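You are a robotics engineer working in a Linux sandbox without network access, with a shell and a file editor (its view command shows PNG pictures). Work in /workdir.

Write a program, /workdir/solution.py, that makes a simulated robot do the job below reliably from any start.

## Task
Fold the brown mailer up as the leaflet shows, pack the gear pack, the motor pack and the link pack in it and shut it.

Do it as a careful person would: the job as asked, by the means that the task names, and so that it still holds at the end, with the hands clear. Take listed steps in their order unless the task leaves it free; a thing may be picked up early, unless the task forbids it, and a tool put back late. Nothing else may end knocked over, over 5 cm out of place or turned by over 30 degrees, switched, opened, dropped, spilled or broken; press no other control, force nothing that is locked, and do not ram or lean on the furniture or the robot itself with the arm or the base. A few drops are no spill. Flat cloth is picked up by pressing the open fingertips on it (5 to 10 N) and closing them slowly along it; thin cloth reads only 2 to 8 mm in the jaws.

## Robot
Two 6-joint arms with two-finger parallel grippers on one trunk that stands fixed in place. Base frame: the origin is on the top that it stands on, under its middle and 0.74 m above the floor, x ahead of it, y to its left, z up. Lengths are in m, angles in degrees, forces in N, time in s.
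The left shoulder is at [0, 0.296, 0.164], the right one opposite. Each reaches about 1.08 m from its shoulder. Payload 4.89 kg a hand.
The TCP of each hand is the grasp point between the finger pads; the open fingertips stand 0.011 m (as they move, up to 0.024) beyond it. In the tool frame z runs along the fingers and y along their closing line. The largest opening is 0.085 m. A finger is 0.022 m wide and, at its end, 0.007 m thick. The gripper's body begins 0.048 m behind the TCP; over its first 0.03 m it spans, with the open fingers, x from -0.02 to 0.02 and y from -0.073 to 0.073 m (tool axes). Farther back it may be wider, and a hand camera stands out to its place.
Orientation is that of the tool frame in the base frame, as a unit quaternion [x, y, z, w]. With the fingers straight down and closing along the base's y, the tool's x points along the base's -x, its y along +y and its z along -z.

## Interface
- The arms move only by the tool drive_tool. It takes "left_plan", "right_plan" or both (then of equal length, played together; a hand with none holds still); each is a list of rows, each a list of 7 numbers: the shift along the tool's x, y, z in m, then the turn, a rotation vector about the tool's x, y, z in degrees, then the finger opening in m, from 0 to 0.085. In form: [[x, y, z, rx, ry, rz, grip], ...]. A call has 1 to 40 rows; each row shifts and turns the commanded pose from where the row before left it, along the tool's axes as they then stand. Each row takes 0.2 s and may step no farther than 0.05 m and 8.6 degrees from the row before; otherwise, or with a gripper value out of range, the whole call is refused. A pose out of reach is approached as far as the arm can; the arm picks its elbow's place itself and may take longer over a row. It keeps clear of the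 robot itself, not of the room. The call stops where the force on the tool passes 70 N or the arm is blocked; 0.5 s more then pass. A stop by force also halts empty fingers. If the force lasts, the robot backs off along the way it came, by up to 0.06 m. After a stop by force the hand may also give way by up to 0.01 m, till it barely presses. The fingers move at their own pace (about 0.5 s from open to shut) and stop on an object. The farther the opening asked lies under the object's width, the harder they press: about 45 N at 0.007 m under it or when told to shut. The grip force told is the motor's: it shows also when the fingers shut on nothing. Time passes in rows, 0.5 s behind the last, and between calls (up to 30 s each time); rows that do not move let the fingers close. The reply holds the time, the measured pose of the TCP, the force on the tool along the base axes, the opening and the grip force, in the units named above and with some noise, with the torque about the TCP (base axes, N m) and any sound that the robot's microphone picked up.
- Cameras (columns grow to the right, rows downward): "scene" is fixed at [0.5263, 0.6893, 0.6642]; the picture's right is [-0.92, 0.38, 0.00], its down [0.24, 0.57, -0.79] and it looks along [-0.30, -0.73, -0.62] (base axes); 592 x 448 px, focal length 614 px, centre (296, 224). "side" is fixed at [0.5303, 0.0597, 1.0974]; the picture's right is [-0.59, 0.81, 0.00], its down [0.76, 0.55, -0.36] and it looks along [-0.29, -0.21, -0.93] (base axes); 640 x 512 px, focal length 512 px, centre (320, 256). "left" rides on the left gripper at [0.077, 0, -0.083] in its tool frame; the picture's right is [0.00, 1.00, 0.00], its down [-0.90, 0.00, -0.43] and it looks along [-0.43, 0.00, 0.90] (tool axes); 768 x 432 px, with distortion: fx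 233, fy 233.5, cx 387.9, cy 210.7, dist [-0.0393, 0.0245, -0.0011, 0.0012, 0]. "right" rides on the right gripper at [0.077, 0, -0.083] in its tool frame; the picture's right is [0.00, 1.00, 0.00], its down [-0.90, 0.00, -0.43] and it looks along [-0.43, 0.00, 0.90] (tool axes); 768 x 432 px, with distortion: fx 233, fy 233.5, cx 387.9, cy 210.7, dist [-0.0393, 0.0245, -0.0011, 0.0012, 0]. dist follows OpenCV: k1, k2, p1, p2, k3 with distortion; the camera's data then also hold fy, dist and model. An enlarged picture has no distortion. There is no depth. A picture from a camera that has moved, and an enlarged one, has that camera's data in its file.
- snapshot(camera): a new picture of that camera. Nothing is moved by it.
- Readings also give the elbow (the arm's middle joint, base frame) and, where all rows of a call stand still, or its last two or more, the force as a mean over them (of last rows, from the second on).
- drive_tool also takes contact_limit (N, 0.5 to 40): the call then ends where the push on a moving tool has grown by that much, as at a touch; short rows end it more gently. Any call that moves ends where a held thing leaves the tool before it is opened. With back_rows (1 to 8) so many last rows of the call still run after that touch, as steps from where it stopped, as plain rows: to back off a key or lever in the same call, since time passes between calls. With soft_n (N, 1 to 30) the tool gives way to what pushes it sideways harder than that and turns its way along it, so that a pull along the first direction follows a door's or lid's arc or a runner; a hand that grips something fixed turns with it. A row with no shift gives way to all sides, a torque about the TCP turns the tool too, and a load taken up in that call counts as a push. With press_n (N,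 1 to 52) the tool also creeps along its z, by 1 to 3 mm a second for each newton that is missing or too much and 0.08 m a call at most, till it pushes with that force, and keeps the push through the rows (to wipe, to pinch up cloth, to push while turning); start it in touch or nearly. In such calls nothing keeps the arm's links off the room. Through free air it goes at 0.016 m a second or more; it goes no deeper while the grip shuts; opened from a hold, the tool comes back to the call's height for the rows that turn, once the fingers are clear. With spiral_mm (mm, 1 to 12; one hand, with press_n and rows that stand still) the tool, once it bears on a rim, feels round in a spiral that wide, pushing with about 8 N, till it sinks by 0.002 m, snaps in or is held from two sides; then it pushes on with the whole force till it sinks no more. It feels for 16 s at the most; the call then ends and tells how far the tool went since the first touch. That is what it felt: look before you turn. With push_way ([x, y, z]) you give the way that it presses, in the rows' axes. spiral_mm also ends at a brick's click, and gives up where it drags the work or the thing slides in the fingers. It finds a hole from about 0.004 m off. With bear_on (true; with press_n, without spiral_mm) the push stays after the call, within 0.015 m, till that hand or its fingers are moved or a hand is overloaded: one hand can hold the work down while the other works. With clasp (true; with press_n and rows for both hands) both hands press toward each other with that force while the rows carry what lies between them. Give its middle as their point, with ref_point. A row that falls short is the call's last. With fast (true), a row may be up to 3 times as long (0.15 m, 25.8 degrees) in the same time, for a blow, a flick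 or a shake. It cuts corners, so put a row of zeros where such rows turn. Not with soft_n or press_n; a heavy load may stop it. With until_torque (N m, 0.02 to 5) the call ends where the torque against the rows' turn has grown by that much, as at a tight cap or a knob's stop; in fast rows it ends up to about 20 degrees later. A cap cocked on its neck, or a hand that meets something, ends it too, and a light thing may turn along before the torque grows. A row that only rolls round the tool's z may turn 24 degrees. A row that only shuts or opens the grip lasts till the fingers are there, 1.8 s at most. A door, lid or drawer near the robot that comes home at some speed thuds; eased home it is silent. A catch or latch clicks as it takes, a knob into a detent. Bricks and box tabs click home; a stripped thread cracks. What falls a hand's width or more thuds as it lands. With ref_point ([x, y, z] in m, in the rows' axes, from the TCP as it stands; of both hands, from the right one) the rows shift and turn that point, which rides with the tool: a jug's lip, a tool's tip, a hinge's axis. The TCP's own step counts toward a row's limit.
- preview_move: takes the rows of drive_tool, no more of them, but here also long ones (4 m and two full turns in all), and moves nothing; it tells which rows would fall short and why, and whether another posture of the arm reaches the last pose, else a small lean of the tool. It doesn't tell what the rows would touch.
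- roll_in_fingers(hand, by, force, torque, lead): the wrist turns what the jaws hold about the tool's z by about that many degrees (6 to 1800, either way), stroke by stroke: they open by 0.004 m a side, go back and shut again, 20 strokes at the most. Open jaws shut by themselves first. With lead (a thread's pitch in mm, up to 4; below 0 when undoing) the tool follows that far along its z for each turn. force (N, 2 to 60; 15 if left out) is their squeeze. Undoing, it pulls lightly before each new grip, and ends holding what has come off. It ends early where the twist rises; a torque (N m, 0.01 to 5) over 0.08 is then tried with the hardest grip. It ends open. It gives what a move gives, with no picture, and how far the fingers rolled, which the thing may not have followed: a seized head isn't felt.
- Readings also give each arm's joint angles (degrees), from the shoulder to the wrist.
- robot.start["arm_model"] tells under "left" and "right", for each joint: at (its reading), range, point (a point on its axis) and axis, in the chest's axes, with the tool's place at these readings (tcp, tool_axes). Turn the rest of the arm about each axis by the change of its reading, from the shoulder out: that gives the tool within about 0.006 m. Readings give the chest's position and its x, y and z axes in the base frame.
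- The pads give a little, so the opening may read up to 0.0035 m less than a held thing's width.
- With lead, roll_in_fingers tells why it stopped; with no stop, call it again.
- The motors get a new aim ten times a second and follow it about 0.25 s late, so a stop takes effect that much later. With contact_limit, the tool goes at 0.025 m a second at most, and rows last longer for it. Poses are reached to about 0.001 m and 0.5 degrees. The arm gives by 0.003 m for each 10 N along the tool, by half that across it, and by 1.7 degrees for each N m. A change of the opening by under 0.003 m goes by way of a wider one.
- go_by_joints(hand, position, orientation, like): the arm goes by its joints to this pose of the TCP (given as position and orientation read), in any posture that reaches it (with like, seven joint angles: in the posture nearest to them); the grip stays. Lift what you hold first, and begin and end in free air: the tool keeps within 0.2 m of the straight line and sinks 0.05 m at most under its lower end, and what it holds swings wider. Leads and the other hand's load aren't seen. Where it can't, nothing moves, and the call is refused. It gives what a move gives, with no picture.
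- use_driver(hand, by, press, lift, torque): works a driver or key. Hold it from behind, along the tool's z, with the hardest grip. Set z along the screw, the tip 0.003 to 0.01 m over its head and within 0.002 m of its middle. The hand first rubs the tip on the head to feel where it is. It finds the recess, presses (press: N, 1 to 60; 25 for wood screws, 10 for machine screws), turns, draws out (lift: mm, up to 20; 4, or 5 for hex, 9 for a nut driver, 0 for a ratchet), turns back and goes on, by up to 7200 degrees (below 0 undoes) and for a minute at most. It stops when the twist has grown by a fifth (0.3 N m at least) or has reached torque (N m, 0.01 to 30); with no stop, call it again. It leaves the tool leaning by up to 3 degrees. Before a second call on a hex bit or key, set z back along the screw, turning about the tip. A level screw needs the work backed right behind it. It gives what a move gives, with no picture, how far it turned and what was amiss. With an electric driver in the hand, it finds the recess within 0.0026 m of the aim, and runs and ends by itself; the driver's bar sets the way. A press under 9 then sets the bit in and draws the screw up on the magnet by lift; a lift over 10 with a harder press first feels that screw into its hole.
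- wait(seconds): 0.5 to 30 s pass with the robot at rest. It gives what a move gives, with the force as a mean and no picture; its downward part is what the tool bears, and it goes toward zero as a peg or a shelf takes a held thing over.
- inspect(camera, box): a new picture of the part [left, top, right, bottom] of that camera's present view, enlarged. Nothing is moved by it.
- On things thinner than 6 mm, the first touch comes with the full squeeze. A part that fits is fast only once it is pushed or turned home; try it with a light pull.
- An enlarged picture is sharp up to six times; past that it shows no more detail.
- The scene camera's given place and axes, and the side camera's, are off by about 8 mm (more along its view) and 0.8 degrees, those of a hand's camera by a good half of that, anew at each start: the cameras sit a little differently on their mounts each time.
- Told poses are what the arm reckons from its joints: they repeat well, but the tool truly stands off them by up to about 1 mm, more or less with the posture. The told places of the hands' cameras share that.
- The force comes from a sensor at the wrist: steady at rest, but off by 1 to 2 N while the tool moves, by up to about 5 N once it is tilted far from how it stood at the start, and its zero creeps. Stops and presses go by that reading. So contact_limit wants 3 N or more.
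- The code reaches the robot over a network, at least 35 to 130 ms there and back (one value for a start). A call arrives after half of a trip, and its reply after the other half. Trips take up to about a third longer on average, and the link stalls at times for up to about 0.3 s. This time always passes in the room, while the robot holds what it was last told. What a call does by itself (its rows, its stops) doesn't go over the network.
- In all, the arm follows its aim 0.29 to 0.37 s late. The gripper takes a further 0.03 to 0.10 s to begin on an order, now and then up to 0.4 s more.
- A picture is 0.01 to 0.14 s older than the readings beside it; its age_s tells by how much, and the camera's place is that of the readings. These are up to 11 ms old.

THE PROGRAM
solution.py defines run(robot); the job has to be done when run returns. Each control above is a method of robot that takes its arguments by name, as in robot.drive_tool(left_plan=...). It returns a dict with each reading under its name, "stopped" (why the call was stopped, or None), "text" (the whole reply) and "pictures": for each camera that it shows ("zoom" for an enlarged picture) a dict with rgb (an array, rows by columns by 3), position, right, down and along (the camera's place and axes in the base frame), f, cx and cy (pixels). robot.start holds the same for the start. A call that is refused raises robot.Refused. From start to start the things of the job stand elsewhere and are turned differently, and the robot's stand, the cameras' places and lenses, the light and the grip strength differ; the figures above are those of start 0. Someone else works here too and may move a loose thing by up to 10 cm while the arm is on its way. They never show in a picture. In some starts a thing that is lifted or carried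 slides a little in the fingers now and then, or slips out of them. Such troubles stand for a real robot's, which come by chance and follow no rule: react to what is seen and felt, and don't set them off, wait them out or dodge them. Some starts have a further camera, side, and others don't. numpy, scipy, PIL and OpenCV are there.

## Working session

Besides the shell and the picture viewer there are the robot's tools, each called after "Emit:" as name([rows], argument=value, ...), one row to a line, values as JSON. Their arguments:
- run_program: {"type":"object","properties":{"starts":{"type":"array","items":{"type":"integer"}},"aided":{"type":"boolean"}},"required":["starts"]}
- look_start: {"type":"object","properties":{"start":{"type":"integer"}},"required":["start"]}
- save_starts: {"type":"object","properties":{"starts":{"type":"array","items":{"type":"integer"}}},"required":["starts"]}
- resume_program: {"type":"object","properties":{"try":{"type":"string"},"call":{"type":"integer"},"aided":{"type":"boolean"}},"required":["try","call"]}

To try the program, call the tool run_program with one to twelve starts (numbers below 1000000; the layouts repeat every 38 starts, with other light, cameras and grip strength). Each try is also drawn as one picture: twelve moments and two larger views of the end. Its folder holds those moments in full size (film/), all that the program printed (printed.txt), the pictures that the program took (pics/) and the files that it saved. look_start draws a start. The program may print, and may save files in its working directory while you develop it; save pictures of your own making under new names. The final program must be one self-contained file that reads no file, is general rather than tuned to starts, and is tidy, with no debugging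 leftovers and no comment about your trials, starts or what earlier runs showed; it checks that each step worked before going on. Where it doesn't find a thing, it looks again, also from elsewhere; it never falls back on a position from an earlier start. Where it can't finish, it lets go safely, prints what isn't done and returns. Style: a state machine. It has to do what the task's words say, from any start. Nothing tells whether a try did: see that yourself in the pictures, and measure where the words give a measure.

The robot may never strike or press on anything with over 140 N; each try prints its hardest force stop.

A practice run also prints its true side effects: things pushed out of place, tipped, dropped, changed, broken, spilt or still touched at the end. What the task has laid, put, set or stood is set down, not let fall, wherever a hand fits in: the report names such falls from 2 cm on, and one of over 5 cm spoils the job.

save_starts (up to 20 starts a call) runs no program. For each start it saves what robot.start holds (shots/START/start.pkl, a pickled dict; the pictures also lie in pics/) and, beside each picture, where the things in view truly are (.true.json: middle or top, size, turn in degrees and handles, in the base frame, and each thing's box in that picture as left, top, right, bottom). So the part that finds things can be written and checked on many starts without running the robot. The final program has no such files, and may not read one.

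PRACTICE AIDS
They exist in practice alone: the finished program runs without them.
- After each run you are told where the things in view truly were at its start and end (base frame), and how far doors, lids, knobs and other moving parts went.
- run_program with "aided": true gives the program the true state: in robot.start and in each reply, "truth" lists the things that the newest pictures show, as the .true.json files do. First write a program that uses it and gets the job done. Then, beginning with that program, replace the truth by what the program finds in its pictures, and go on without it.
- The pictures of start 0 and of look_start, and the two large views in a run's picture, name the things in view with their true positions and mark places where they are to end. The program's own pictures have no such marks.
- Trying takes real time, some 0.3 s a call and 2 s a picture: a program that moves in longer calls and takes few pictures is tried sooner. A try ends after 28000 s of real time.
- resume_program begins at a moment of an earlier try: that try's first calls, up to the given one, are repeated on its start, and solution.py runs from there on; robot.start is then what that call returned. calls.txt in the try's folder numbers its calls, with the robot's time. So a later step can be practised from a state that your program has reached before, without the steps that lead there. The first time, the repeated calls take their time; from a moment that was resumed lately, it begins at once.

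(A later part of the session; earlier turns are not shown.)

```bash
cd /workdir && ls -la . dev && cat dev/lib0.py && cat dev/e.py
```

```text
.:
total 40
drwxr-xr-x  7 agent agent 4096 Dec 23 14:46 .
drwxr-xr-x 22 root  root  4096 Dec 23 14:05 ..
drwxr-xr-x  2 agent agent 4096 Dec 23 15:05 dev
drwxr-xr-x  2 agent agent 4096 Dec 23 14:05 pics
drwxr-xr-x 11 agent agent 4096 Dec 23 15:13 runs
drwxr-xr-x 40 agent agent 4096 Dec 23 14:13 shots
-rw-r--r--  1 agent agent 5571 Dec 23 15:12 solution.py
drwxr-xr-x  3 agent agent 4096 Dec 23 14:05 start0

dev:
total 40
drwxr-xr-x 2 agent agent  4096 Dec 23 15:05 .
drwxr-xr-x 7 agent agent  4096 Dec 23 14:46 ..
-rw-r--r-- 1 agent agent  1639 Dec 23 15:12 e.py
-rw-r--r-- 1 agent agent  3932 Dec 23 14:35 lib0.py
-rwxr-xr-x 1 agent agent   157 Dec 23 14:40 p
-rw-r--r-- 1 agent agent 19882 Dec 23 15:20 sim.py
import time
import numpy as np
from PIL import Image
from scipy.spatial.transform import Rotation as Rot
np.set_printoptions(precision=4,suppress=True,linewidth=200)
HANDS=('left','right')
def rot(axis,deg):
    a=np.asarray(axis,float); return Rot.from_rotvec(a/np.linalg.norm(a)*np.radians(deg)).as_matrix()
X,Y,Z=np.eye(3)
def unit(v):
    v=np.asarray(v,float); return v/np.linalg.norm(v)
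def frame(z,x):
    z=unit(z); x=np.asarray(x,float); x=unit(x-z*(x@z)); return np.column_stack([x,np.cross(z,x),z])
class Bot:
    def __init__(s,robot):
        s.r=robot; s.last=robot.start; s.T={}; s.cmd={}; s.grip={}
        s.note(robot.start)
        for h in HANDS:
            s.cmd[h]=s.pose(h); s.grip[h]=float(np.clip(s.last[h+'_width'],0,0.085))
            if s.last[h+'_grip_force']>5: s.grip[h]=0.0
    def note(s,r):
        if 'left_position' in r: s.last=r
        s.fresh=[]
        for t in r.get('truth') or []:
            n=t['name'].replace('brown mailer ',''); s.T[n]=t; s.fresh.append(n)
        return r
    def pose(s,h):
        return np.array(s.last[h+'_position']),Rot.from_quat(s.last[h+'_orientation']).as_matrix()
    def force(s,h): return np.array(s.last[h+'_ft_force'])
    def box(s):
        m=s.T['brown mailer']; s.o=np.array([*m['centre'][:2],0.]); s.B=rot(Z,m['yaw'])
    def W(s,p,R=None,g=None):
        return (s.o+s.B@np.asarray(p,float), None if R is None else s.B@R, g)
    def L(s,h):
        return s.B.T@(s.pose(h)[0]-s.o)
    def go(s,left=None,right=None,v=0.15,w=35,hold=0,**kw):
        ways={h:(x if isinstance(x,list) else [x]) for h,x in (('left',left),('right',right)) if x is not None}
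        n=max(len(x) for x in ways.values())
        cur={h:(*s.cmd[h],s.grip[h]) for h in ways}; pts={h:[] for h in ways}
        for i in range(n):
            tg={}; k=1
            for h in ways:
                t=ways[h][min(i,len(ways[h])-1)]; t=tuple(t)+(None,)*(3-len(t))
                tg[h]=[c if a is None else a for a,c in zip(t,cur[h])]
                k=max(k,np.linalg.norm(tg[h][0]-cur[h][0])/(0.2*v),np.degrees(Rot.from_matrix(cur[h][1].T@tg[h][1]).magnitude())/(0.2*w))
            k=int(np.ceil(k-1e-6))
            for h in ways:
                p0,R0,g0=cur[h]; p1,R1,g1=tg[h]; rv=Rot.from_matrix(R0.T@R1).as_rotvec()
                for j in range(1,k+1): pts[h].append((p0+(p1-p0)*j/k,R0@Rot.from_rotvec(rv*j/k).as_matrix(),g1))
                cur[h]=tuple(tg[h])
        for h in ways: pts[h]+= [pts[h][-1]]*hold
        N=len(next(iter(pts.values())))
        for a in range(0,N,40):
            plans={}
            for h in ways:
                p,R=s.cmd[h]; rows=[]
                for q,Q,g in pts[h][a:a+40]:
                    rows.append([*map(float,R.T@(q-p)),*map(float,Rot.from_matrix(R.T@Q).as_rotvec(degrees=True)),float(g)]); p,R=q,Q
                plans[h+'_plan']=rows; s.cmd[h]=(p,R); s.grip[h]=g
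            r=s.note(s.r.drive_tool(**plans,**kw))
            if r['stopped'] or 'press_n' in kw or 'soft_n' in kw:
                for h in ways: s.cmd[h]=s.pose(h)
            if r['stopped']:
                print('STOP',r['stopped']); return r
        return r
    def show(s,tag='',hands=HANDS):
        m=s.T['brown mailer']
        print(f"[{tag}] t={s.last['t']}",*[f"{h[0]}:{s.L(h)*1000} e{np.round(s.B.T@(s.pose(h)[0]-s.cmd[h][0])*1000,1)} F{np.round(s.B.T@s.force(h),1)} w{s.last[h+'_width']*1000:.1f}" for h in hands],'\n    ',m['centre'],m['yaw'],m['tilt'],{n:s.T[n]['now'] for n in s.fresh if 'now' in s.T[n]})
    def snap(s,cam):
        return s.note(s.r.snapshot(camera=cam))['pictures'][cam]
def ext(g): return float(np.interp(g,[0,.015,.03,.05,.07,.085],[.0239,.0242,.0234,.0206,.016,.0107]))
def tip(b,p,R,g,off=(0,0,0)):
    return b.W(np.asarray(p,float)-R@(np.array([0,0,ext(g)])+off),R,g)
def ang(b,*names): return {n:(b.T[n]['now'] if n in b.fresh else None) for n in names}
def quiet(): print(('.'*99+'\n')*0+' '*2600)
def run(robot):
    t0=time.time()
    b=Bot(robot); b.box(); W=b.W
    D=frame(-Z,Y); S=frame(-Z,X)
    b.go(left=tip(b,[0.29,0,0.03],S,0.0),right=(b.pose('right')[0]+0.02*Z,))
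    b.go(left=tip(b,[0.27,0,0.11],S,0.0),right=(b.pose('right')[0]+0.08*Z,))
    b.go(left=tip(b,[0.12,-0.125,0.11],D,0.0),right=tip(b,[-0.09,0.01,0.11],frame(-Z,-X),0.07)); b.box()
    b.go(left=tip(b,[0.12,-0.125,0.012],D,0.0),right=tip(b,[-0.09,0.01,0.008],frame(-Z,-X),0.07))
    b.go(right=(None,),hold=5,press_n=20,bear_on=True); b.box(); b.show('hold')
    def at(a):
        d=np.array([np.cos(np.radians(a)),np.sin(np.radians(a)),0]); n=np.array([d[1],-d[0],0])
        R=rot(X,-np.interp(a,[60,130],[0,22]))@D
        return tip(b,np.array([.105,-.067,.012])+.048*d+n*(.0015+.011*abs(n@R[:,0])+.007*abs(n@R[:,1])),R,0.0)
    last=-55
    for A in (0,45,90,130,160,178):
        b.go(left=[at(a) for a in np.linspace(last,A,10)],v=0.08,w=40); print(A,ang(b,'front wall','right front ear'),b.B.T@b.force('left'))
        last=A*.56-62
        b.go(left=[at(a) for a in np.linspace(A,last,8)],v=0.1,w=40); print('  rel',ang(b,'front wall','right front ear'))
    b.go(left=tip(b,[0.25,-0.1,0.2],D,0.0),right=tip(b,[-0.09,0.01,0.02],frame(-Z,-X),0.07))
    b.go(right=tip(b,[0,0.05,0.02],D,0.085)); b.go(right=tip(b,[0,0.05,0.006],D,0.085))
    b.go(right=(None,),hold=4,press_n=10); b.show('press')
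    p,R=b.cmd['right']
    b.go(right=(p+[0,0.04,0],rot(Z,25)@R),press_n=10,v=.05,w=20); b.show('drag')
    p,R=b.cmd['right']
    b.go(right=(p+[-0.08,0.0,0],rot(Z,-25)@R),press_n=6,v=.05,w=20); b.show('drag into mast')
    print(time.time()-t0);quiet()
```

```bash
cd /workdir && cat dev/sim.py; cat dev/p; cat /tmp/t.py; cat /tmp/t2.py
```

```text
"""My own planning model: mailer + two floating 2F-85 hands, arms kinematic only."""
import json,glob,pickle,numpy as np,mujoco,cv2
from scipy.spatial.transform import Rotation as Rot
from scipy.spatial import ConvexHull
def rect(x0,x1,y0,y1): return [(x0,y0),(x1,y0),(x1,y1),(x0,y1)]
def panels():
    P=[('base',None,None,None,rect(-108.3,108.3,-66.5,66.5),0)]
    P.append(('front wall','base',(0,-66.5),(-1,0,0),rect(-105,105,-139.5,-66.5),210))
    P.append(('back wall','base',(0,66.5),(1,0,0),rect(-105,105,66.5,139.5),210))
    P.append(('lid','back wall',(0,139.5),(1,0,0),rect(-97,97,139.5,268.5),194))
    P.append(('tuck flap','lid',(0,268.5),(1,0,0),[(-92,268.5),(92,268.5),(92,318),(87,330),(75,335),(-75,335),(-87,330),(-92,318)],184))
    for n,s in(('left',-1),('right',1)):
        ax=(0,-s,0)
        for m,t in(('front',-1),('back',1)):
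            P.append((f'{n} {m} ear',f'{m} wall',(s*105,t*103.8),ax,[(s*x,t*y) for x,y in[(105,69.5),(164.5,69.5),(167,72.5),(167,122),(142,135),(105,138)]],68))
        P.append((f'{n} outer wall','base',(s*108.3,0),ax,rect(s*108.3,s*181.3,-67.5,67.5),133))
        P.append((f'{n} wall top',f'{n} outer wall',(s*181.3,0),ax,rect(s*181.3,s*188,-63.5,63.5),127))
        P.append((f'{n} inner wall',f'{n} wall top',(s*188,0),ax,[(s*188,-63.5),(s*259,-60.5),(s*259,60.5),(s*188,63.5)],127))
        P.append((f'{n} lid wing','lid',(s*97,202),ax,[(s*x,y) for x,y in[(97,141.5),(110,144),(123,150),(140,166),(160.5,196),(160.5,239.5),(97,262)]],120))
    return P
PAN=panels()
KPM=0.25/210
def build(th,hp,mu=0.5,edge=0.47,muf=0.8):
    ass='';kids={}
    for p in PAN: kids.setdefault(p[1],[]).append(p)
    def body(p,par):
        nonlocal ass
        n,_,piv,ax,poly,L=p; piv=np.array(piv or (0,0))/1000
        v=[(x/1000-piv[0],y/1000-piv[1],z) for x,y in poly for z in(-.0015,.0015)]
        a=np.array(v); lo,hi=a.min(0),a.max(0)
        if len(poly)==4 and 'inner' not in n:
            g=f'<geom name="{n}" class="c" type="box" pos="{f3((lo+hi)/2)}" size="{f3((hi-lo)/2)}"/>'
        else:
            ass+=f'<mesh name="{n}" vertex="{f3(a.ravel())}"/>'; g=f'<geom name="{n}" class="c" type="mesh" mesh="{n}"/>'
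        if par is None:
            m=th['brown mailer']; h=f'<body name="{n}" pos="{m["centre"][0]} {m["centre"][1]} 0.0015" euler="0 0 {m["yaw"]}"><freejoint name="base"/>'
        else:
            h=f'<body name="{n}" pos="{f3(piv-par)} 0"><joint name="{n}" axis="{f3(ax)}" stiffness="{KPM*L}" damping="{KPM*L*0.02}" armature="2e-5" frictionloss="{KPM*L*0.02}"/>'
        return h+g+''.join(body(k,piv) for k in kids.get(n,[]))+'</body>'
    card=body(PAN[0],None)
    hands='';eq='';act=''
    for i,h in enumerate(('left','right')):
        p,R=hp[h]; q=Rot.from_matrix(R).as_quat(scalar_first=True); z0=-0.1387
        ct=f'contype="{2<<i}" conaffinity="{1+(4>>i)}"'
        f=''
        for s,k in((1,'a'),(-1,'b')):
            f+=f'''<body name="{h}{k}link" pos="0 {s*.0132} {z0+.0609}" euler="0 0 {0 if s>0 else 180}" gravcomp="1"><joint name="{h}{k}1" axis="1 0 0" damping="0.15" armature="0.003" range="-1 45.7" solreflimit="0.002 1" solimplimit="0.99 0.999 0.001"/>
<geom name="{h} link{k}" class="h" {ct} type="box" pos="0 .0185 .022" euler="-40.06 0 0" size=".0195 .006 .034"/>
<body pos="0 .037 .044" gravcomp="1"><joint name="{h}{k}2" axis="1 0 0" damping="0.05" armature="0.003"/>
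<geom name="{h} pad{k}" class="h" {ct} type="box" pos="0 -.0039 .0258" size=".011 .0036 .01875" friction="{muf}" priority="1"/>
<geom name="{h} foll{k}" class="h" {ct} type="mesh" mesh="foll"/></body></body>'''
            eq+=f'<joint joint1="{h}{k}2" joint2="{h}{k}1" polycoef="0 -1 0 0 0" solref="0.004 1" solimp="0.99 0.999 0.001"/>'
        eq+=f'<joint joint1="{h}b1" joint2="{h}a1" solref="0.004 1" solimp="0.99 0.999 0.001"/>'
        act+=f'<position name="{h}" joint="{h}a1" kp="80" kv="1" forcerange="-5 5"/>'
        hands+=f'''<body name="{h}" pos="{f3(p)}" quat="{f3(q)}" gravcomp="1"><freejoint name="{h}"/><inertial pos="0 0 0" mass="6" diaginertia=".05 .05 .05"/>
<geom name="{h} palm" class="h" {ct} type="box" pos="0 0 {z0+.055}" size=".03 .04 .02"/>
<geom name="{h} body" class="h" {ct} type="cylinder" pos="0 0 {z0-.015}" size=".04 .06"/>
<geom name="{h} cam" class="h" {ct} type="box" pos="0.083 0 -0.096" euler="0 -25.5 0" size=".016 .016 .014"/>
<geom name="{h} camarm" class="h" {ct} type="capsule" fromto="0.04 0 -0.125 0.08 0 -0.105" size=".008"/>{f}</body>'''
    packs=''
    for n,c in(('gear pack','.1 .2 .8'),('motor pack','.8 .1 .1'),('link pack','.9 .4 .5')):
        t=th[n]; packs+=f'<body name="{n}" pos="{f3(t["centre"])}" euler="0 0 {t["yaw"]}"><freejoint name="{n}"/><geom name="{n}" type="box" size="{f3(np.array(t["size"])/2)}" mass="0.05" rgba="{c} 1" friction="0.5"/></body>'
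    return f'''<mujoco><option timestep="0.001" integrator="implicitfast" cone="elliptic" impratio="5"/>
<default><geom solref="0.004 1" solimp="0.95 0.99 0.001"/><default class="c"><geom density="170" friction="{mu}" rgba=".75 .55 .3 1"/></default><default class="h"><geom density="2000" friction="0.6" rgba=".3 .3 .33 1"/></default></default>
<asset>{ass}<mesh name="foll" vertex="{f3(np.array([(x*w,y,z) for x in(-1,1) for y,z,w in[(-.005,-.004,.0135),(-.005,.007,.0135),(-.001,.026,.008),(.003,.012,.011),(.023,-.003,.0135),(.023,-.012,.0135),(.012,-.014,.0135)]]).ravel())}"/></asset>
<worldbody><geom name="table" type="box" pos="{edge-.5} 0 -0.02" size=".5 .7 .02" friction="0.4" rgba=".7 .75 .8 1"/>{card}{hands}{packs}</worldbody><equality>{eq}</equality><actuator>{act}</actuator></mujoco>'''
def f3(v): return ' '.join(f'{x:.6g}' for x in v)
def g2q(w): return np.radians(40.06)-np.arcsin((0.037-(0.0854-w)/2)/0.0575)
def q2g(q): return 0.0854-2*(0.037-0.0575*np.sin(np.radians(40.06)-q))
class Arm:
    def __init__(s,m):
        k=[0,1,3,4,5,6]; c=np.array([0,0,.164])
        s.at=np.array(m['at'])[k]; s.rng=np.array(m['range'])[k]; s.P=np.array(m['point'])[k]+c; s.A=np.array(m['axis'])[k]; s.A/=np.linalg.norm(s.A,axis=1)[:,None]
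        s.tcp=np.array(m['tcp'])+c; s.R=Rot.from_matrix(np.array(m['tool_axes']).T).as_matrix(); s.q=s.at.copy()
    def fk(s,q):
        R=np.eye(3);t=np.zeros(3);P=[];A=[]
        Q=Rot.from_rotvec(s.A*np.radians(q-s.at)[:,None]).as_matrix()
        for i in range(6):
            P.append(R@s.P[i]+t);A.append(R@s.A[i]); t=t+R@(s.P[i]-Q[i]@s.P[i]); R=R@Q[i]
        return R@s.tcp+t,R@s.R,np.array(P),np.array(A)
    def ik(s,p,R,q=None,n=12):
        q=(s.q if q is None else q).copy()
        for _ in range(n):
            t,Q,P,A=s.fk(q); e=np.r_[p-t,Rot.from_matrix(R@Q.T).as_rotvec()]
            if np.abs(e).max()<1e-4: break
            J=np.vstack([np.cross(A,t-P).T,A.T]); d=np.degrees(J.T@np.linalg.solve(J@J.T+1e-5*np.eye(6),e)); q+=d*min(1,20/np.abs(d).max())
        return q,np.abs(e).max()
    def caps(s,q):
        t,R,P,A=s.fk(q); u=P[1]-P[0]; u/=np.linalg.norm(u); off=np.linalg.norm(P[1]-P[0]); w=P[4]-P[3]; w/=np.linalg.norm(w); v=P[5]-P[4]; v=v-R[:,2]*(v@R[:,2]); c5=P[4]+v; v/=np.linalg.norm(v)
        e=P[2]+u*(off-(P[2]-P[0])@u)
        return {'base':(P[0]*[1,1,0],P[0],.07),'sh':(P[0],P[1]+u*.015,.06),'upper':(P[1],e,.05),'elb':(e+u*.015,P[2],.06),'fore':(P[2],P[3],.042),'w1':(P[3]-w*.025,P[4],.042),'w2':(P[4]-v*.025,c5,.042),'w3':(c5-R[:,2]*.025,t-R[:,2]*.11,.042),'cam':(t+R@[.08,0,-.096],t+R@[.04,0,-.12],.02),'fing':(t+R@[0,-.04,-.06],t+R@[0,.04,-.06],.02)}
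def segd(a,b,c,d):
    u=b-a;v=d-c;w=a-c;A=u@u;B=u@v;C=v@v;D=u@w;E=v@w;den=A*C-B*B
    s=np.clip((B*E-C*D)/den,0,1) if den>1e-12 else 0.
    t=np.clip((B*s+E)/C,0,1); s=np.clip((B*t-D)/A,0,1); return np.linalg.norm(w+s*u-t*v)
MAST={'pole':(np.array([0,0,0.]),np.array([0,0,.8]),.025),'clamp':(np.array([-.05,0,.085]),np.array([.05,0,.085]),.03),'foot':(np.array([0,0,0.]),np.array([0,0,.02]),.05)}
def clearance(caps):
    out=[]
    if len(caps)==2:
        for a,A in caps['left'].items():
            for b,B in caps['right'].items():
                if a in('base','sh') and b in('base','sh'): continue
                out.append((segd(A[0],A[1],B[0],B[1])-A[2]-B[2],f'L{a}-R{b}'))
    for h,C in caps.items():
        for a in('fore','w1','w2','w3','cam','fing'):
            A=C[a]
            for b,B in MAST.items(): out.append((segd(A[0],A[1],B[0],B[1])-A[2]-B[2],f'{h} {a}-{b}'))
            if a in('w1','w2','fore'): out.append((min(A[0][2],A[1][2])-A[2],f'{h} {a}-table'))
            if a!='fore':
                for b in('base','sh','upper')+(('fore',) if a in('cam','fing','w3') else ()):
                    B=C[b]; out.append((segd(A[0],A[1],B[0],B[1])-A[2]-B[2],f'{h} {a}-{b}'))
    return min(out)
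def things(s):
    th={}
    for f in glob.glob(f'/workdir/shots/{s}/pics/*.true.json'):
        for t in json.load(open(f))['things']: th[t['name']]=t
    return th
class Refused(Exception): pass
class Sim:
    Refused=Refused
    def __init__(s,start=6,mu=0.5,edge=0.47,place=None,muf=0.8):
        st=pickle.load(open(f'/workdir/shots/{start}/start.pkl','rb')); th=things(start)
        if place: th['brown mailer'].update(centre=[*place[:2],.002],yaw=place[2])
        s.H=('left','right'); s.th=th
        s.cmd={h:(np.array(st[h+'_position']),Rot.from_quat(st[h+'_orientation']).as_matrix()) for h in s.H}
        s.m=mujoco.MjModel.from_xml_string(build(th,s.cmd,mu,edge,muf)); s.d=mujoco.MjData(s.m); mujoco.mj_forward(s.m,s.d)
        s.arm={h:Arm(st['arm_model'][h]) for h in s.H}
        s.names=[p[0] for p in PAN[1:]]; s.qa=np.array([s.m.joint(n).qposadr[0] for n in s.names]); s.hi=np.zeros(len(s.qa)); s.lo=s.hi.copy()
        s.bid={h:s.m.body(h).id for h in s.H}; s.va={h:s.m.joint(h).dofadr[0] for h in s.H}
        for h in s.H: s.m.dof_damping[s.va[h]:s.va[h]+6]=[300]*3+[2.5]*3
        s.g={h:.085 for h in s.H}; s.gq={h:.085 for h in s.H}; s.F={h:np.zeros(3) for h in s.H}; s.M={h:np.zeros(3) for h in s.H}; s.bear={h:False for h in s.H}
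        s.lock={}; s.frames=[]; s.warn={}; s.touch={}; s.peak={h:0 for h in s.H}; s.film_dt=None; s.next_film=0; s.view=(35,30); s.qr={h:[s.arm[h].q.copy(),s.arm[h].q.copy()] for h in s.H}
        s.start=s.reply()
    def save(s,f): pickle.dump((s.d.qpos,s.d.qvel,s.d.ctrl,s.d.time,s.m.qpos_spring,s.m.jnt_stiffness,s.hi,s.lo,s.cmd,s.g,s.gq,s.bear,s.lock,{h:a.q for h,a in s.arm.items()}),open(f,'wb'))
    def load(s,f):
        s.d.qpos[:],s.d.qvel[:],s.d.ctrl[:],s.d.time,s.m.qpos_spring[:],s.m.jnt_stiffness[:],s.hi,s.lo,s.cmd,s.g,s.gq,s.bear,s.lock,q=pickle.load(open(f,'rb'))
        for h in q: s.arm[h].q=q[h]; s.qr[h]=[q[h].copy(),q[h].copy()]
        mujoco.mj_forward(s.m,s.d); s.tick(); s.start=s.reply()
    def pose(s,h): return s.d.xpos[s.bid[h]].copy(),s.d.xmat[s.bid[h]].reshape(3,3).copy()
    def tick(s):
        for i,h in enumerate(s.H):
            p,R=s.pose(h); P,Q=s.cmd[h]; e=P-p; z=R[:,2]
            F=6667*e-3333*z*(z@e); E=Q@R.T; M=33.7*0.5*np.array([E[2,1]-E[1,2],E[0,2]-E[2,0],E[1,0]-E[0,1]])
            s.d.xfrc_applied[s.bid[h],:3]=F; s.d.xfrc_applied[s.bid[h],3:]=M; s.F[h]=-(F-300*s.d.qvel[s.va[h]:s.va[h]+3]); s.M[h]=-M
            s.gq[h]+=min(max((s.g[h] if s.g[h]>0 else -.007)-s.gq[h],-.00085),.00085); s.d.ctrl[i]=g2q(s.gq[h])
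        mujoco.mj_step(s.m,s.d,5)
        q=s.d.qpos[s.qa]; y=np.radians(9.5); s.hi=np.maximum(s.hi,q-y); s.lo=np.minimum(s.lo,q+y); r=s.m.qpos_spring[s.qa]; r=np.maximum(r,np.minimum(.56*(q-y)+.15*s.lo,q-y)); s.m.qpos_spring[s.qa]=np.minimum(r,np.maximum(.56*(q+y)+.15*s.hi,q+y))
        for n in('left','right'):
            k=s.names.index(n+' outer wall')
            if n not in s.lock and q[k+1]+q[k+2]>2.9:
                b=s.d.body(n+' inner wall'); B=s.d.body('base'); t=B.xmat.reshape(3,3).T@(b.xpos+b.xmat.reshape(3,3)@[.071*(1 if n=='right' else -1),0,0]-B.xpos)
                if abs(t[0])>.1005 and t[2]<.004: s.lock[n]=1; s.sound='click'
            if n in s.lock:
                for j in range(k,k+3): s.m.qpos_spring[s.qa[j]]=np.pi/2; s.m.jnt_stiffness[s.m.joint(s.names[j]).id]=3
    def watch(s):
        f=np.zeros(6)
        for i in range(s.d.ncon):
            c=s.d.contact[i]; a,b=s.m.geom(c.geom1).name,s.m.geom(c.geom2).name
            if s.m.geom_contype[c.geom1]>1 or s.m.geom_contype[c.geom2]>1:
                mujoco.mj_contactForce(s.m,s.d,i,f); k=(a+'|'+b) if s.m.geom_contype[c.geom1]>1 else (b+'|'+a); s.touch[k]=max(s.touch.get(k,0),round(float(f[0]),1))
        for h in s.H: s.peak[h]=max(s.peak[h],round(float(np.linalg.norm(s.F[h])),1))
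        if s.film_dt and s.d.time>=s.next_film: s.next_film=s.d.time+s.film_dt; s.shot(f'{s.d.time:.1f}')
    def arms(s,hs):
        for h in hs:
            a=s.arm[h]; q,e=a.ik(*s.cmd[h])
            if np.abs(q-a.q).max()>30: s.warn[h+' jump']=round(np.abs(q-a.q).max())
            a.q=q; s.qr[h]=[np.minimum(q,s.qr[h][0]),np.maximum(q,s.qr[h][1])]
            if e>1e-3: s.warn[h+' reach']=round(e,3)
            for j in range(6):
                if not a.rng[j,0]<q[j]<a.rng[j,1]: s.warn[f'{h} q{j}']=round(q[j])
        d,n=clearance({h:s.arm[h].caps(s.arm[h].q) for h in s.H})
        if d<0.025: s.warn[n]=min(s.warn.get(n,99),round(d*1000))
    def report(s):
        print('      peak',s.peak,'touch',{k:v for k,v in s.touch.items() if v>0.3},'\n      WARN' if s.warn else '',s.warn or ''); s.touch={}; s.warn={}; s.peak={h:0 for h in s.H}
    def drive_tool(s,left_plan=None,right_plan=None,contact_limit=None,press_n=None,push_way=None,bear_on=False,fast=False):
        pl={h:np.array(p,float) for h,p in(('left',left_plan),('right',right_plan)) if p is not None}; n=len(next(iter(pl.values()))); s.sound=None; stop=None
        for h,p in pl.items():
            k=3 if fast else 1
            if len(p)!=n or n>40 or np.linalg.norm(p[:,:3],axis=1).max()>.05*k or np.linalg.norm(p[:,3:6],axis=1).max()>8.6*k or p[:,6].min()<0 or p[:,6].max()>.085: raise Refused('rows')
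        for h in s.H:
            if h in pl: s.bear[h]=False
            if not s.bear[h] and np.linalg.norm(s.pose(h)[0]-s.cmd[h][0])>.002: s.cmd[h]=s.pose(h)
        F0={h:s.F[h].copy() for h in pl}
        for i in range(n):
            c0=dict(s.cmd); T=0.2; off={h:np.zeros(3) for h in pl}
            if contact_limit: T=max(T,max(np.linalg.norm(p[i,:3]) for p in pl.values())/.025)
            for h in pl:
                if not np.abs(pl[h][i,:6]).max()>1e-9: T=max(T,abs(pl[h][i,6]-s.g[h])/.17)
                s.g[h]=pl[h][i,6]
            N=int(round(T/.005)); dR={h:Rot.from_rotvec(np.outer(np.arange(1,N+1)/N,pl[h][i,3:6]),degrees=True).as_matrix() for h in pl}
            for j in range(N):
                for h in pl:
                    p,R=c0[h]
                    if press_n:
                        w=R@np.array(push_way if push_way is not None else [0,0,1.]); w/=np.linalg.norm(w); off[h]+=w*.005*np.clip(.001*(press_n+s.F[h]@w),-.02,.02)
                    s.cmd[h]=(p+R@pl[h][i,:3]*(j+1)/N+off[h],R@dR[h][j])
                s.tick()
                if j%10==0: s.watch()
                if contact_limit and any(np.linalg.norm(s.F[h]-F0[h])>contact_limit and np.abs(pl[h][i,:6]).max()>0 for h in pl) and (i or j>12): stop=f'stopped in row {i+1}: the force on the tool changed by as much as was asked'
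                if any(np.linalg.norm(s.F[h])>70 for h in pl) and j>12: stop=f'stopped in row {i+1}: force'
                if stop: break
            s.arms(pl)
            if stop:
                for h in pl: s.cmd[h]=s.pose(h)
                break
        if bear_on:
            for h in pl: s.bear[h]=True
        for j in range(100):
            s.tick()
            if j%10==0: s.watch()
        return s.reply(stop)
    def wait(s,seconds):
        for j in range(int(min(seconds,1)/.005)): s.tick()
        return s.reply()
    def snapshot(s,camera): r=s.reply(); r['pictures']={camera:None}; return r
    def reply(s,stop=None):
        r={'stopped':stop,'t':round(s.d.time,1),'pictures':{},'text':'chest axes '+(getattr(s,'sound',None) or '')}
        for h in s.H:
            p,R=s.pose(h); w=q2g(s.d.joint(h+'a1').qpos[0])
            r.update({h+'_position':p,h+'_orientation':Rot.from_matrix(R).as_quat(),h+'_ft_force':s.F[h].copy(),h+'_ft_torque':s.M[h].copy(),h+'_width':w,h+'_grip_force':45. if w-s.g[h]>.002 or s.g[h]==0 else 0.})
        T=[]
        for n,b in(('brown mailer','base'),('gear pack',)*2,('motor pack',)*2,('link pack',)*2):
            B=s.d.body(b); R=B.xmat.reshape(3,3); T.append({'name':n,'centre':[round(float(x),4) for x in B.xpos],'size':s.th[n]['size'],'yaw':round(float(np.degrees(np.arctan2(R[1,0],R[0,0]))),1),'tilt':round(float(np.degrees(np.arccos(min(1,R[2,2])))))})
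        for n,a in zip(s.names,s.qa): T.append({'name':'brown mailer '+n,'now':round(float(np.degrees(s.d.qpos[a])),1),'pivot':list(s.d.body(n).xpos)})
        r['truth']=T; return r
    def faces(s):
        if not hasattr(s,'hull'):
            s.hull=[]
            for g in range(s.m.ngeom):
                t=s.m.geom_type[g]; z=s.m.geom_size[g]
                if t==6: v=np.array([[a,b,c] for a in(-1,1) for b in(-1,1) for c in(-1,1)])*z
                elif t==7: k=s.m.geom_dataid[g]; v=s.m.mesh_vert[s.m.mesh_vertadr[k]:][:s.m.mesh_vertnum[k]].astype(float)
                else: v=np.array([[z[0]*np.cos(a),z[0]*np.sin(a),c*z[1]] for a in np.arange(10)*np.pi/5 for c in(-1,1)])
                H=ConvexHull(v); s.hull.append((v,H.simplices,H.equations[:,:3]))
        for g,(v,f,n) in enumerate(s.hull):
            if g: R=s.d.geom_xmat[g].reshape(3,3); yield g,v@R.T+s.d.geom_xpos[g],f,n@R.T
    def render(s,az,el,W=400,Hh=320,scale=800,at=(0,.03,.07)):
        B=s.d.body('base'); R=B.xmat.reshape(3,3); yaw=np.arctan2(R[1,0],R[0,0]); Rb=Rot.from_euler('z',yaw).as_matrix()
        a,e=np.radians([az,el]); c=Rb@[np.sin(a)*np.cos(e),-np.cos(a)*np.cos(e),np.sin(e)]; r=Rb@[np.cos(a),np.sin(a),0]; u=np.cross(c,r); o=B.xpos*[1,1,0]+Rb@at
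        img=np.full((Hh,W,3),225,np.uint8); zb=np.full((Hh,W),-9.); ids=np.zeros((Hh,W),int); light=c*.5+np.array([0,0,.7])+r*.4; light/=np.linalg.norm(light)
        for g,v,f,n in s.faces():
            q=np.column_stack([(v-o)@r*scale+W/2,Hh/2-(v-o)@u*scale,(v-o)@c]); col=s.m.geom_rgba[g,2::-1]*255*(np.array([1.5,1.1,.9]) if s.m.geom_contype[g]==2 else 1)
            for t,nn in zip(f,n):
                if nn@c<=1e-3: continue
                p=q[t]; x0,y0=np.maximum(np.floor(p[:,:2].min(0)).astype(int),0); x1,y1=np.minimum(np.ceil(p[:,:2].max(0)).astype(int)+1,[W,Hh])
                if x1<=x0 or y1<=y0: continue
                try: Mi=np.linalg.inv(np.vstack([p[:,0],p[:,1],[1,1,1]]))
                except Exception: continue
                w=Mi[:,0,None,None]*np.arange(x0,x1)+Mi[:,1,None,None]*np.arange(y0,y1)[:,None]+Mi[:,2,None,None]; z=np.tensordot(p[:,2],w,1); k=(w.min(0)>=-1e-6)&(z>zb[y0:y1,x0:x1])
                zb[y0:y1,x0:x1][k]=z[k]; img[y0:y1,x0:x1][k]=np.clip(col*(.75+.5*(nn@light)),0,255); ids[y0:y1,x0:x1][k]=g
        img[:-1,:-1][(ids[1:,:-1]!=ids[:-1,:-1])|(ids[:-1,1:]!=ids[:-1,:-1])]=20
        return img
    def shot(s,tag='',view=None):
        im=s.render(*(view or s.view)); cv2.putText(im,tag,(3,14),0,.5,(0,0,200),1); s.frames.append(im)
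    def sheet(s,f='/tmp/s.png',cols=4,most=16):
        F=s.frames
        if not F: return
        if len(F)>most: F=[F[int(i)] for i in np.linspace(0,len(F)-1,most)]
        cols=min(cols,len(F)); F=F+[F[0]*0]*(-len(F)%cols); cv2.imwrite(f,np.vstack([np.hstack(F[i:i+cols]) for i in range(0,len(F),cols)]))
    def preset(s,**A):
        for n,a in A.items():
            for k,m in enumerate(s.names):
                if m.replace(' ','_').endswith(n): s.hi[k]=np.radians(max(a,0))/.56; s.lo[k]=np.radians(min(a,0))/.56; s.d.qpos[s.qa[k]]=s.m.qpos_spring[s.qa[k]]=np.radians(a)
        s.start=s.wait(1)
    def nopacks(s):
        for i,n in enumerate(('gear pack','motor pack','link pack')): s.d.joint(n).qpos[:2]=[-.3,.2*i]
#!/bin/bash
d=$(ls -d /workdir/runs/*/ | tail -${1:-1}); for x in $d; do echo "== $x"; sed 's/ *$//' $x/printed.txt | cut -c1-${W:-420} | grep -v '^$'; done
import sys; sys.path.insert(0,'/workdir/dev')
from sim import *; from lib0 import *
def preset(s,**A):
    for n,a in A.items():
        for k,m in enumerate(s.names):
            if m.replace(' ','_').endswith(n): s.hi[k]=np.radians(max(a,0))/.56; s.lo[k]=np.radians(min(a,0))/.56; s.d.qpos[s.qa[k]]=np.radians(a)
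def sides(b): return ' '.join(f"{b.T[n]['now']:.0f}" for n in('front wall','back wall','left front ear','left back ear','left outer wall','left wall top','left inner wall','right outer wall','right wall top','right inner wall'))+f" {b.T['brown mailer']['centre']} {b.T['brown mailer']['yaw']} {b.T['brown mailer']['tilt']}"
def trial(wall,ear,film=False):
    s=Sim(36,place=(.32,-0.02,-90),edge=.45); preset(s,front_wall=wall,back_wall=wall,ear=ear,lid=-8,outer_wall=25,wall_top=8,inner_wall=8)
    for n in('gear pack','motor pack','link pack'): s.d.joint(n).qpos[0]-=.5
    s.wait(1); s.view=(20,25); b=Bot(s); b.box()
    def both(x,z,tilt,g,ref,**k):
        P={}
        for h,sg in(('left',-1),('right',1)):
            R=rot(Y,sg*tilt)@frame(-Z,-Y); o=R[:,1]@X*sg>0
            P[h]=tip(b,[sg*x,0,z],R,g,[0,(1 if o else -1)*ref*g/2,0])
        b.go(**P,**k)
        if film: print(x,z,sides(b),np.round(b.B.T@b.force('right'),1)); s.report(); s.shot(f'{x} {z}')
    both(.28,.2,0,.05,-1); both(.275,.02,0,.05,-1)
    both(.2,.04,10,.05,-1,v=.04)
    both(.14,.055,20,.05,-1,v=.04)
    both(.118,.06,20,.05,-1,v=.04)
    both(.118,.082,20,.05,-1,v=.04)
    both(.09,.082,20,.05,-1,v=.04)
    both(.064,.08,20,.05,-1,v=.04)
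    both(.062,.06,10,.05,-1,v=.04)
    both(.061,.03,0,.05,-1,v=.04)
    for g in(.04,.03,.02,.012,.005): both(.1105 if g>.01 else .1075,.03,0,g,1,v=.025)
    both(.11,.03,0,.03,.33); both(.11,.12,0,.03,.33)
    print(wall,ear,sides(b),s.lock)
    if film: s.sheet()
if __name__=='__main__': trial(72,88,True)
import sys; sys.path.insert(0,'/workdir/dev')
from sim import *; from lib0 import *
for mu in (.3,.45,.6,.8):
    s=Sim(6,mu=mu); s.nopacks(); s.preset(front_wall=87,front_ear=-37); b=Bot(s); b.box()
    D=frame(-Z,Y)
    b.go(left=tip(b,[0.12,-0.125,0.11],D,0.0),right=tip(b,[-0.09,0.01,0.11],frame(-Z,-X),0.07)); b.box()
    b.go(left=tip(b,[0.12,-0.125,0.012],D,0.0),right=tip(b,[-0.09,0.01,0.008],frame(-Z,-X),0.07))
    b.go(right=(None,),hold=5,press_n=20,bear_on=True); b.box()
    def at(a):
        d=np.array([np.cos(np.radians(a)),np.sin(np.radians(a)),0]); n=np.array([d[1],-d[0],0])
        R=rot(X,-np.interp(a,[60,130],[0,22]))@D
        return tip(b,np.array([.105,-.067,.012])+.048*d+n*(.0015+.011*abs(n@R[:,0])+.007*abs(n@R[:,1])),R,0.0)
    last=-55
    for A in (0,45,90):
        b.go(left=[at(a) for a in np.linspace(last,A,10)],v=0.08,w=40); print(mu,A,ang(b,'front wall','right front ear'),b.B.T@b.force('left'),b.T['brown mailer']['centre'])
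        last=A*.56-62
        b.go(left=[at(a) for a in np.linspace(A,last,8)],v=0.1,w=40); print('  rel',ang(b,'front wall','right front ear'))
    s.report()
```

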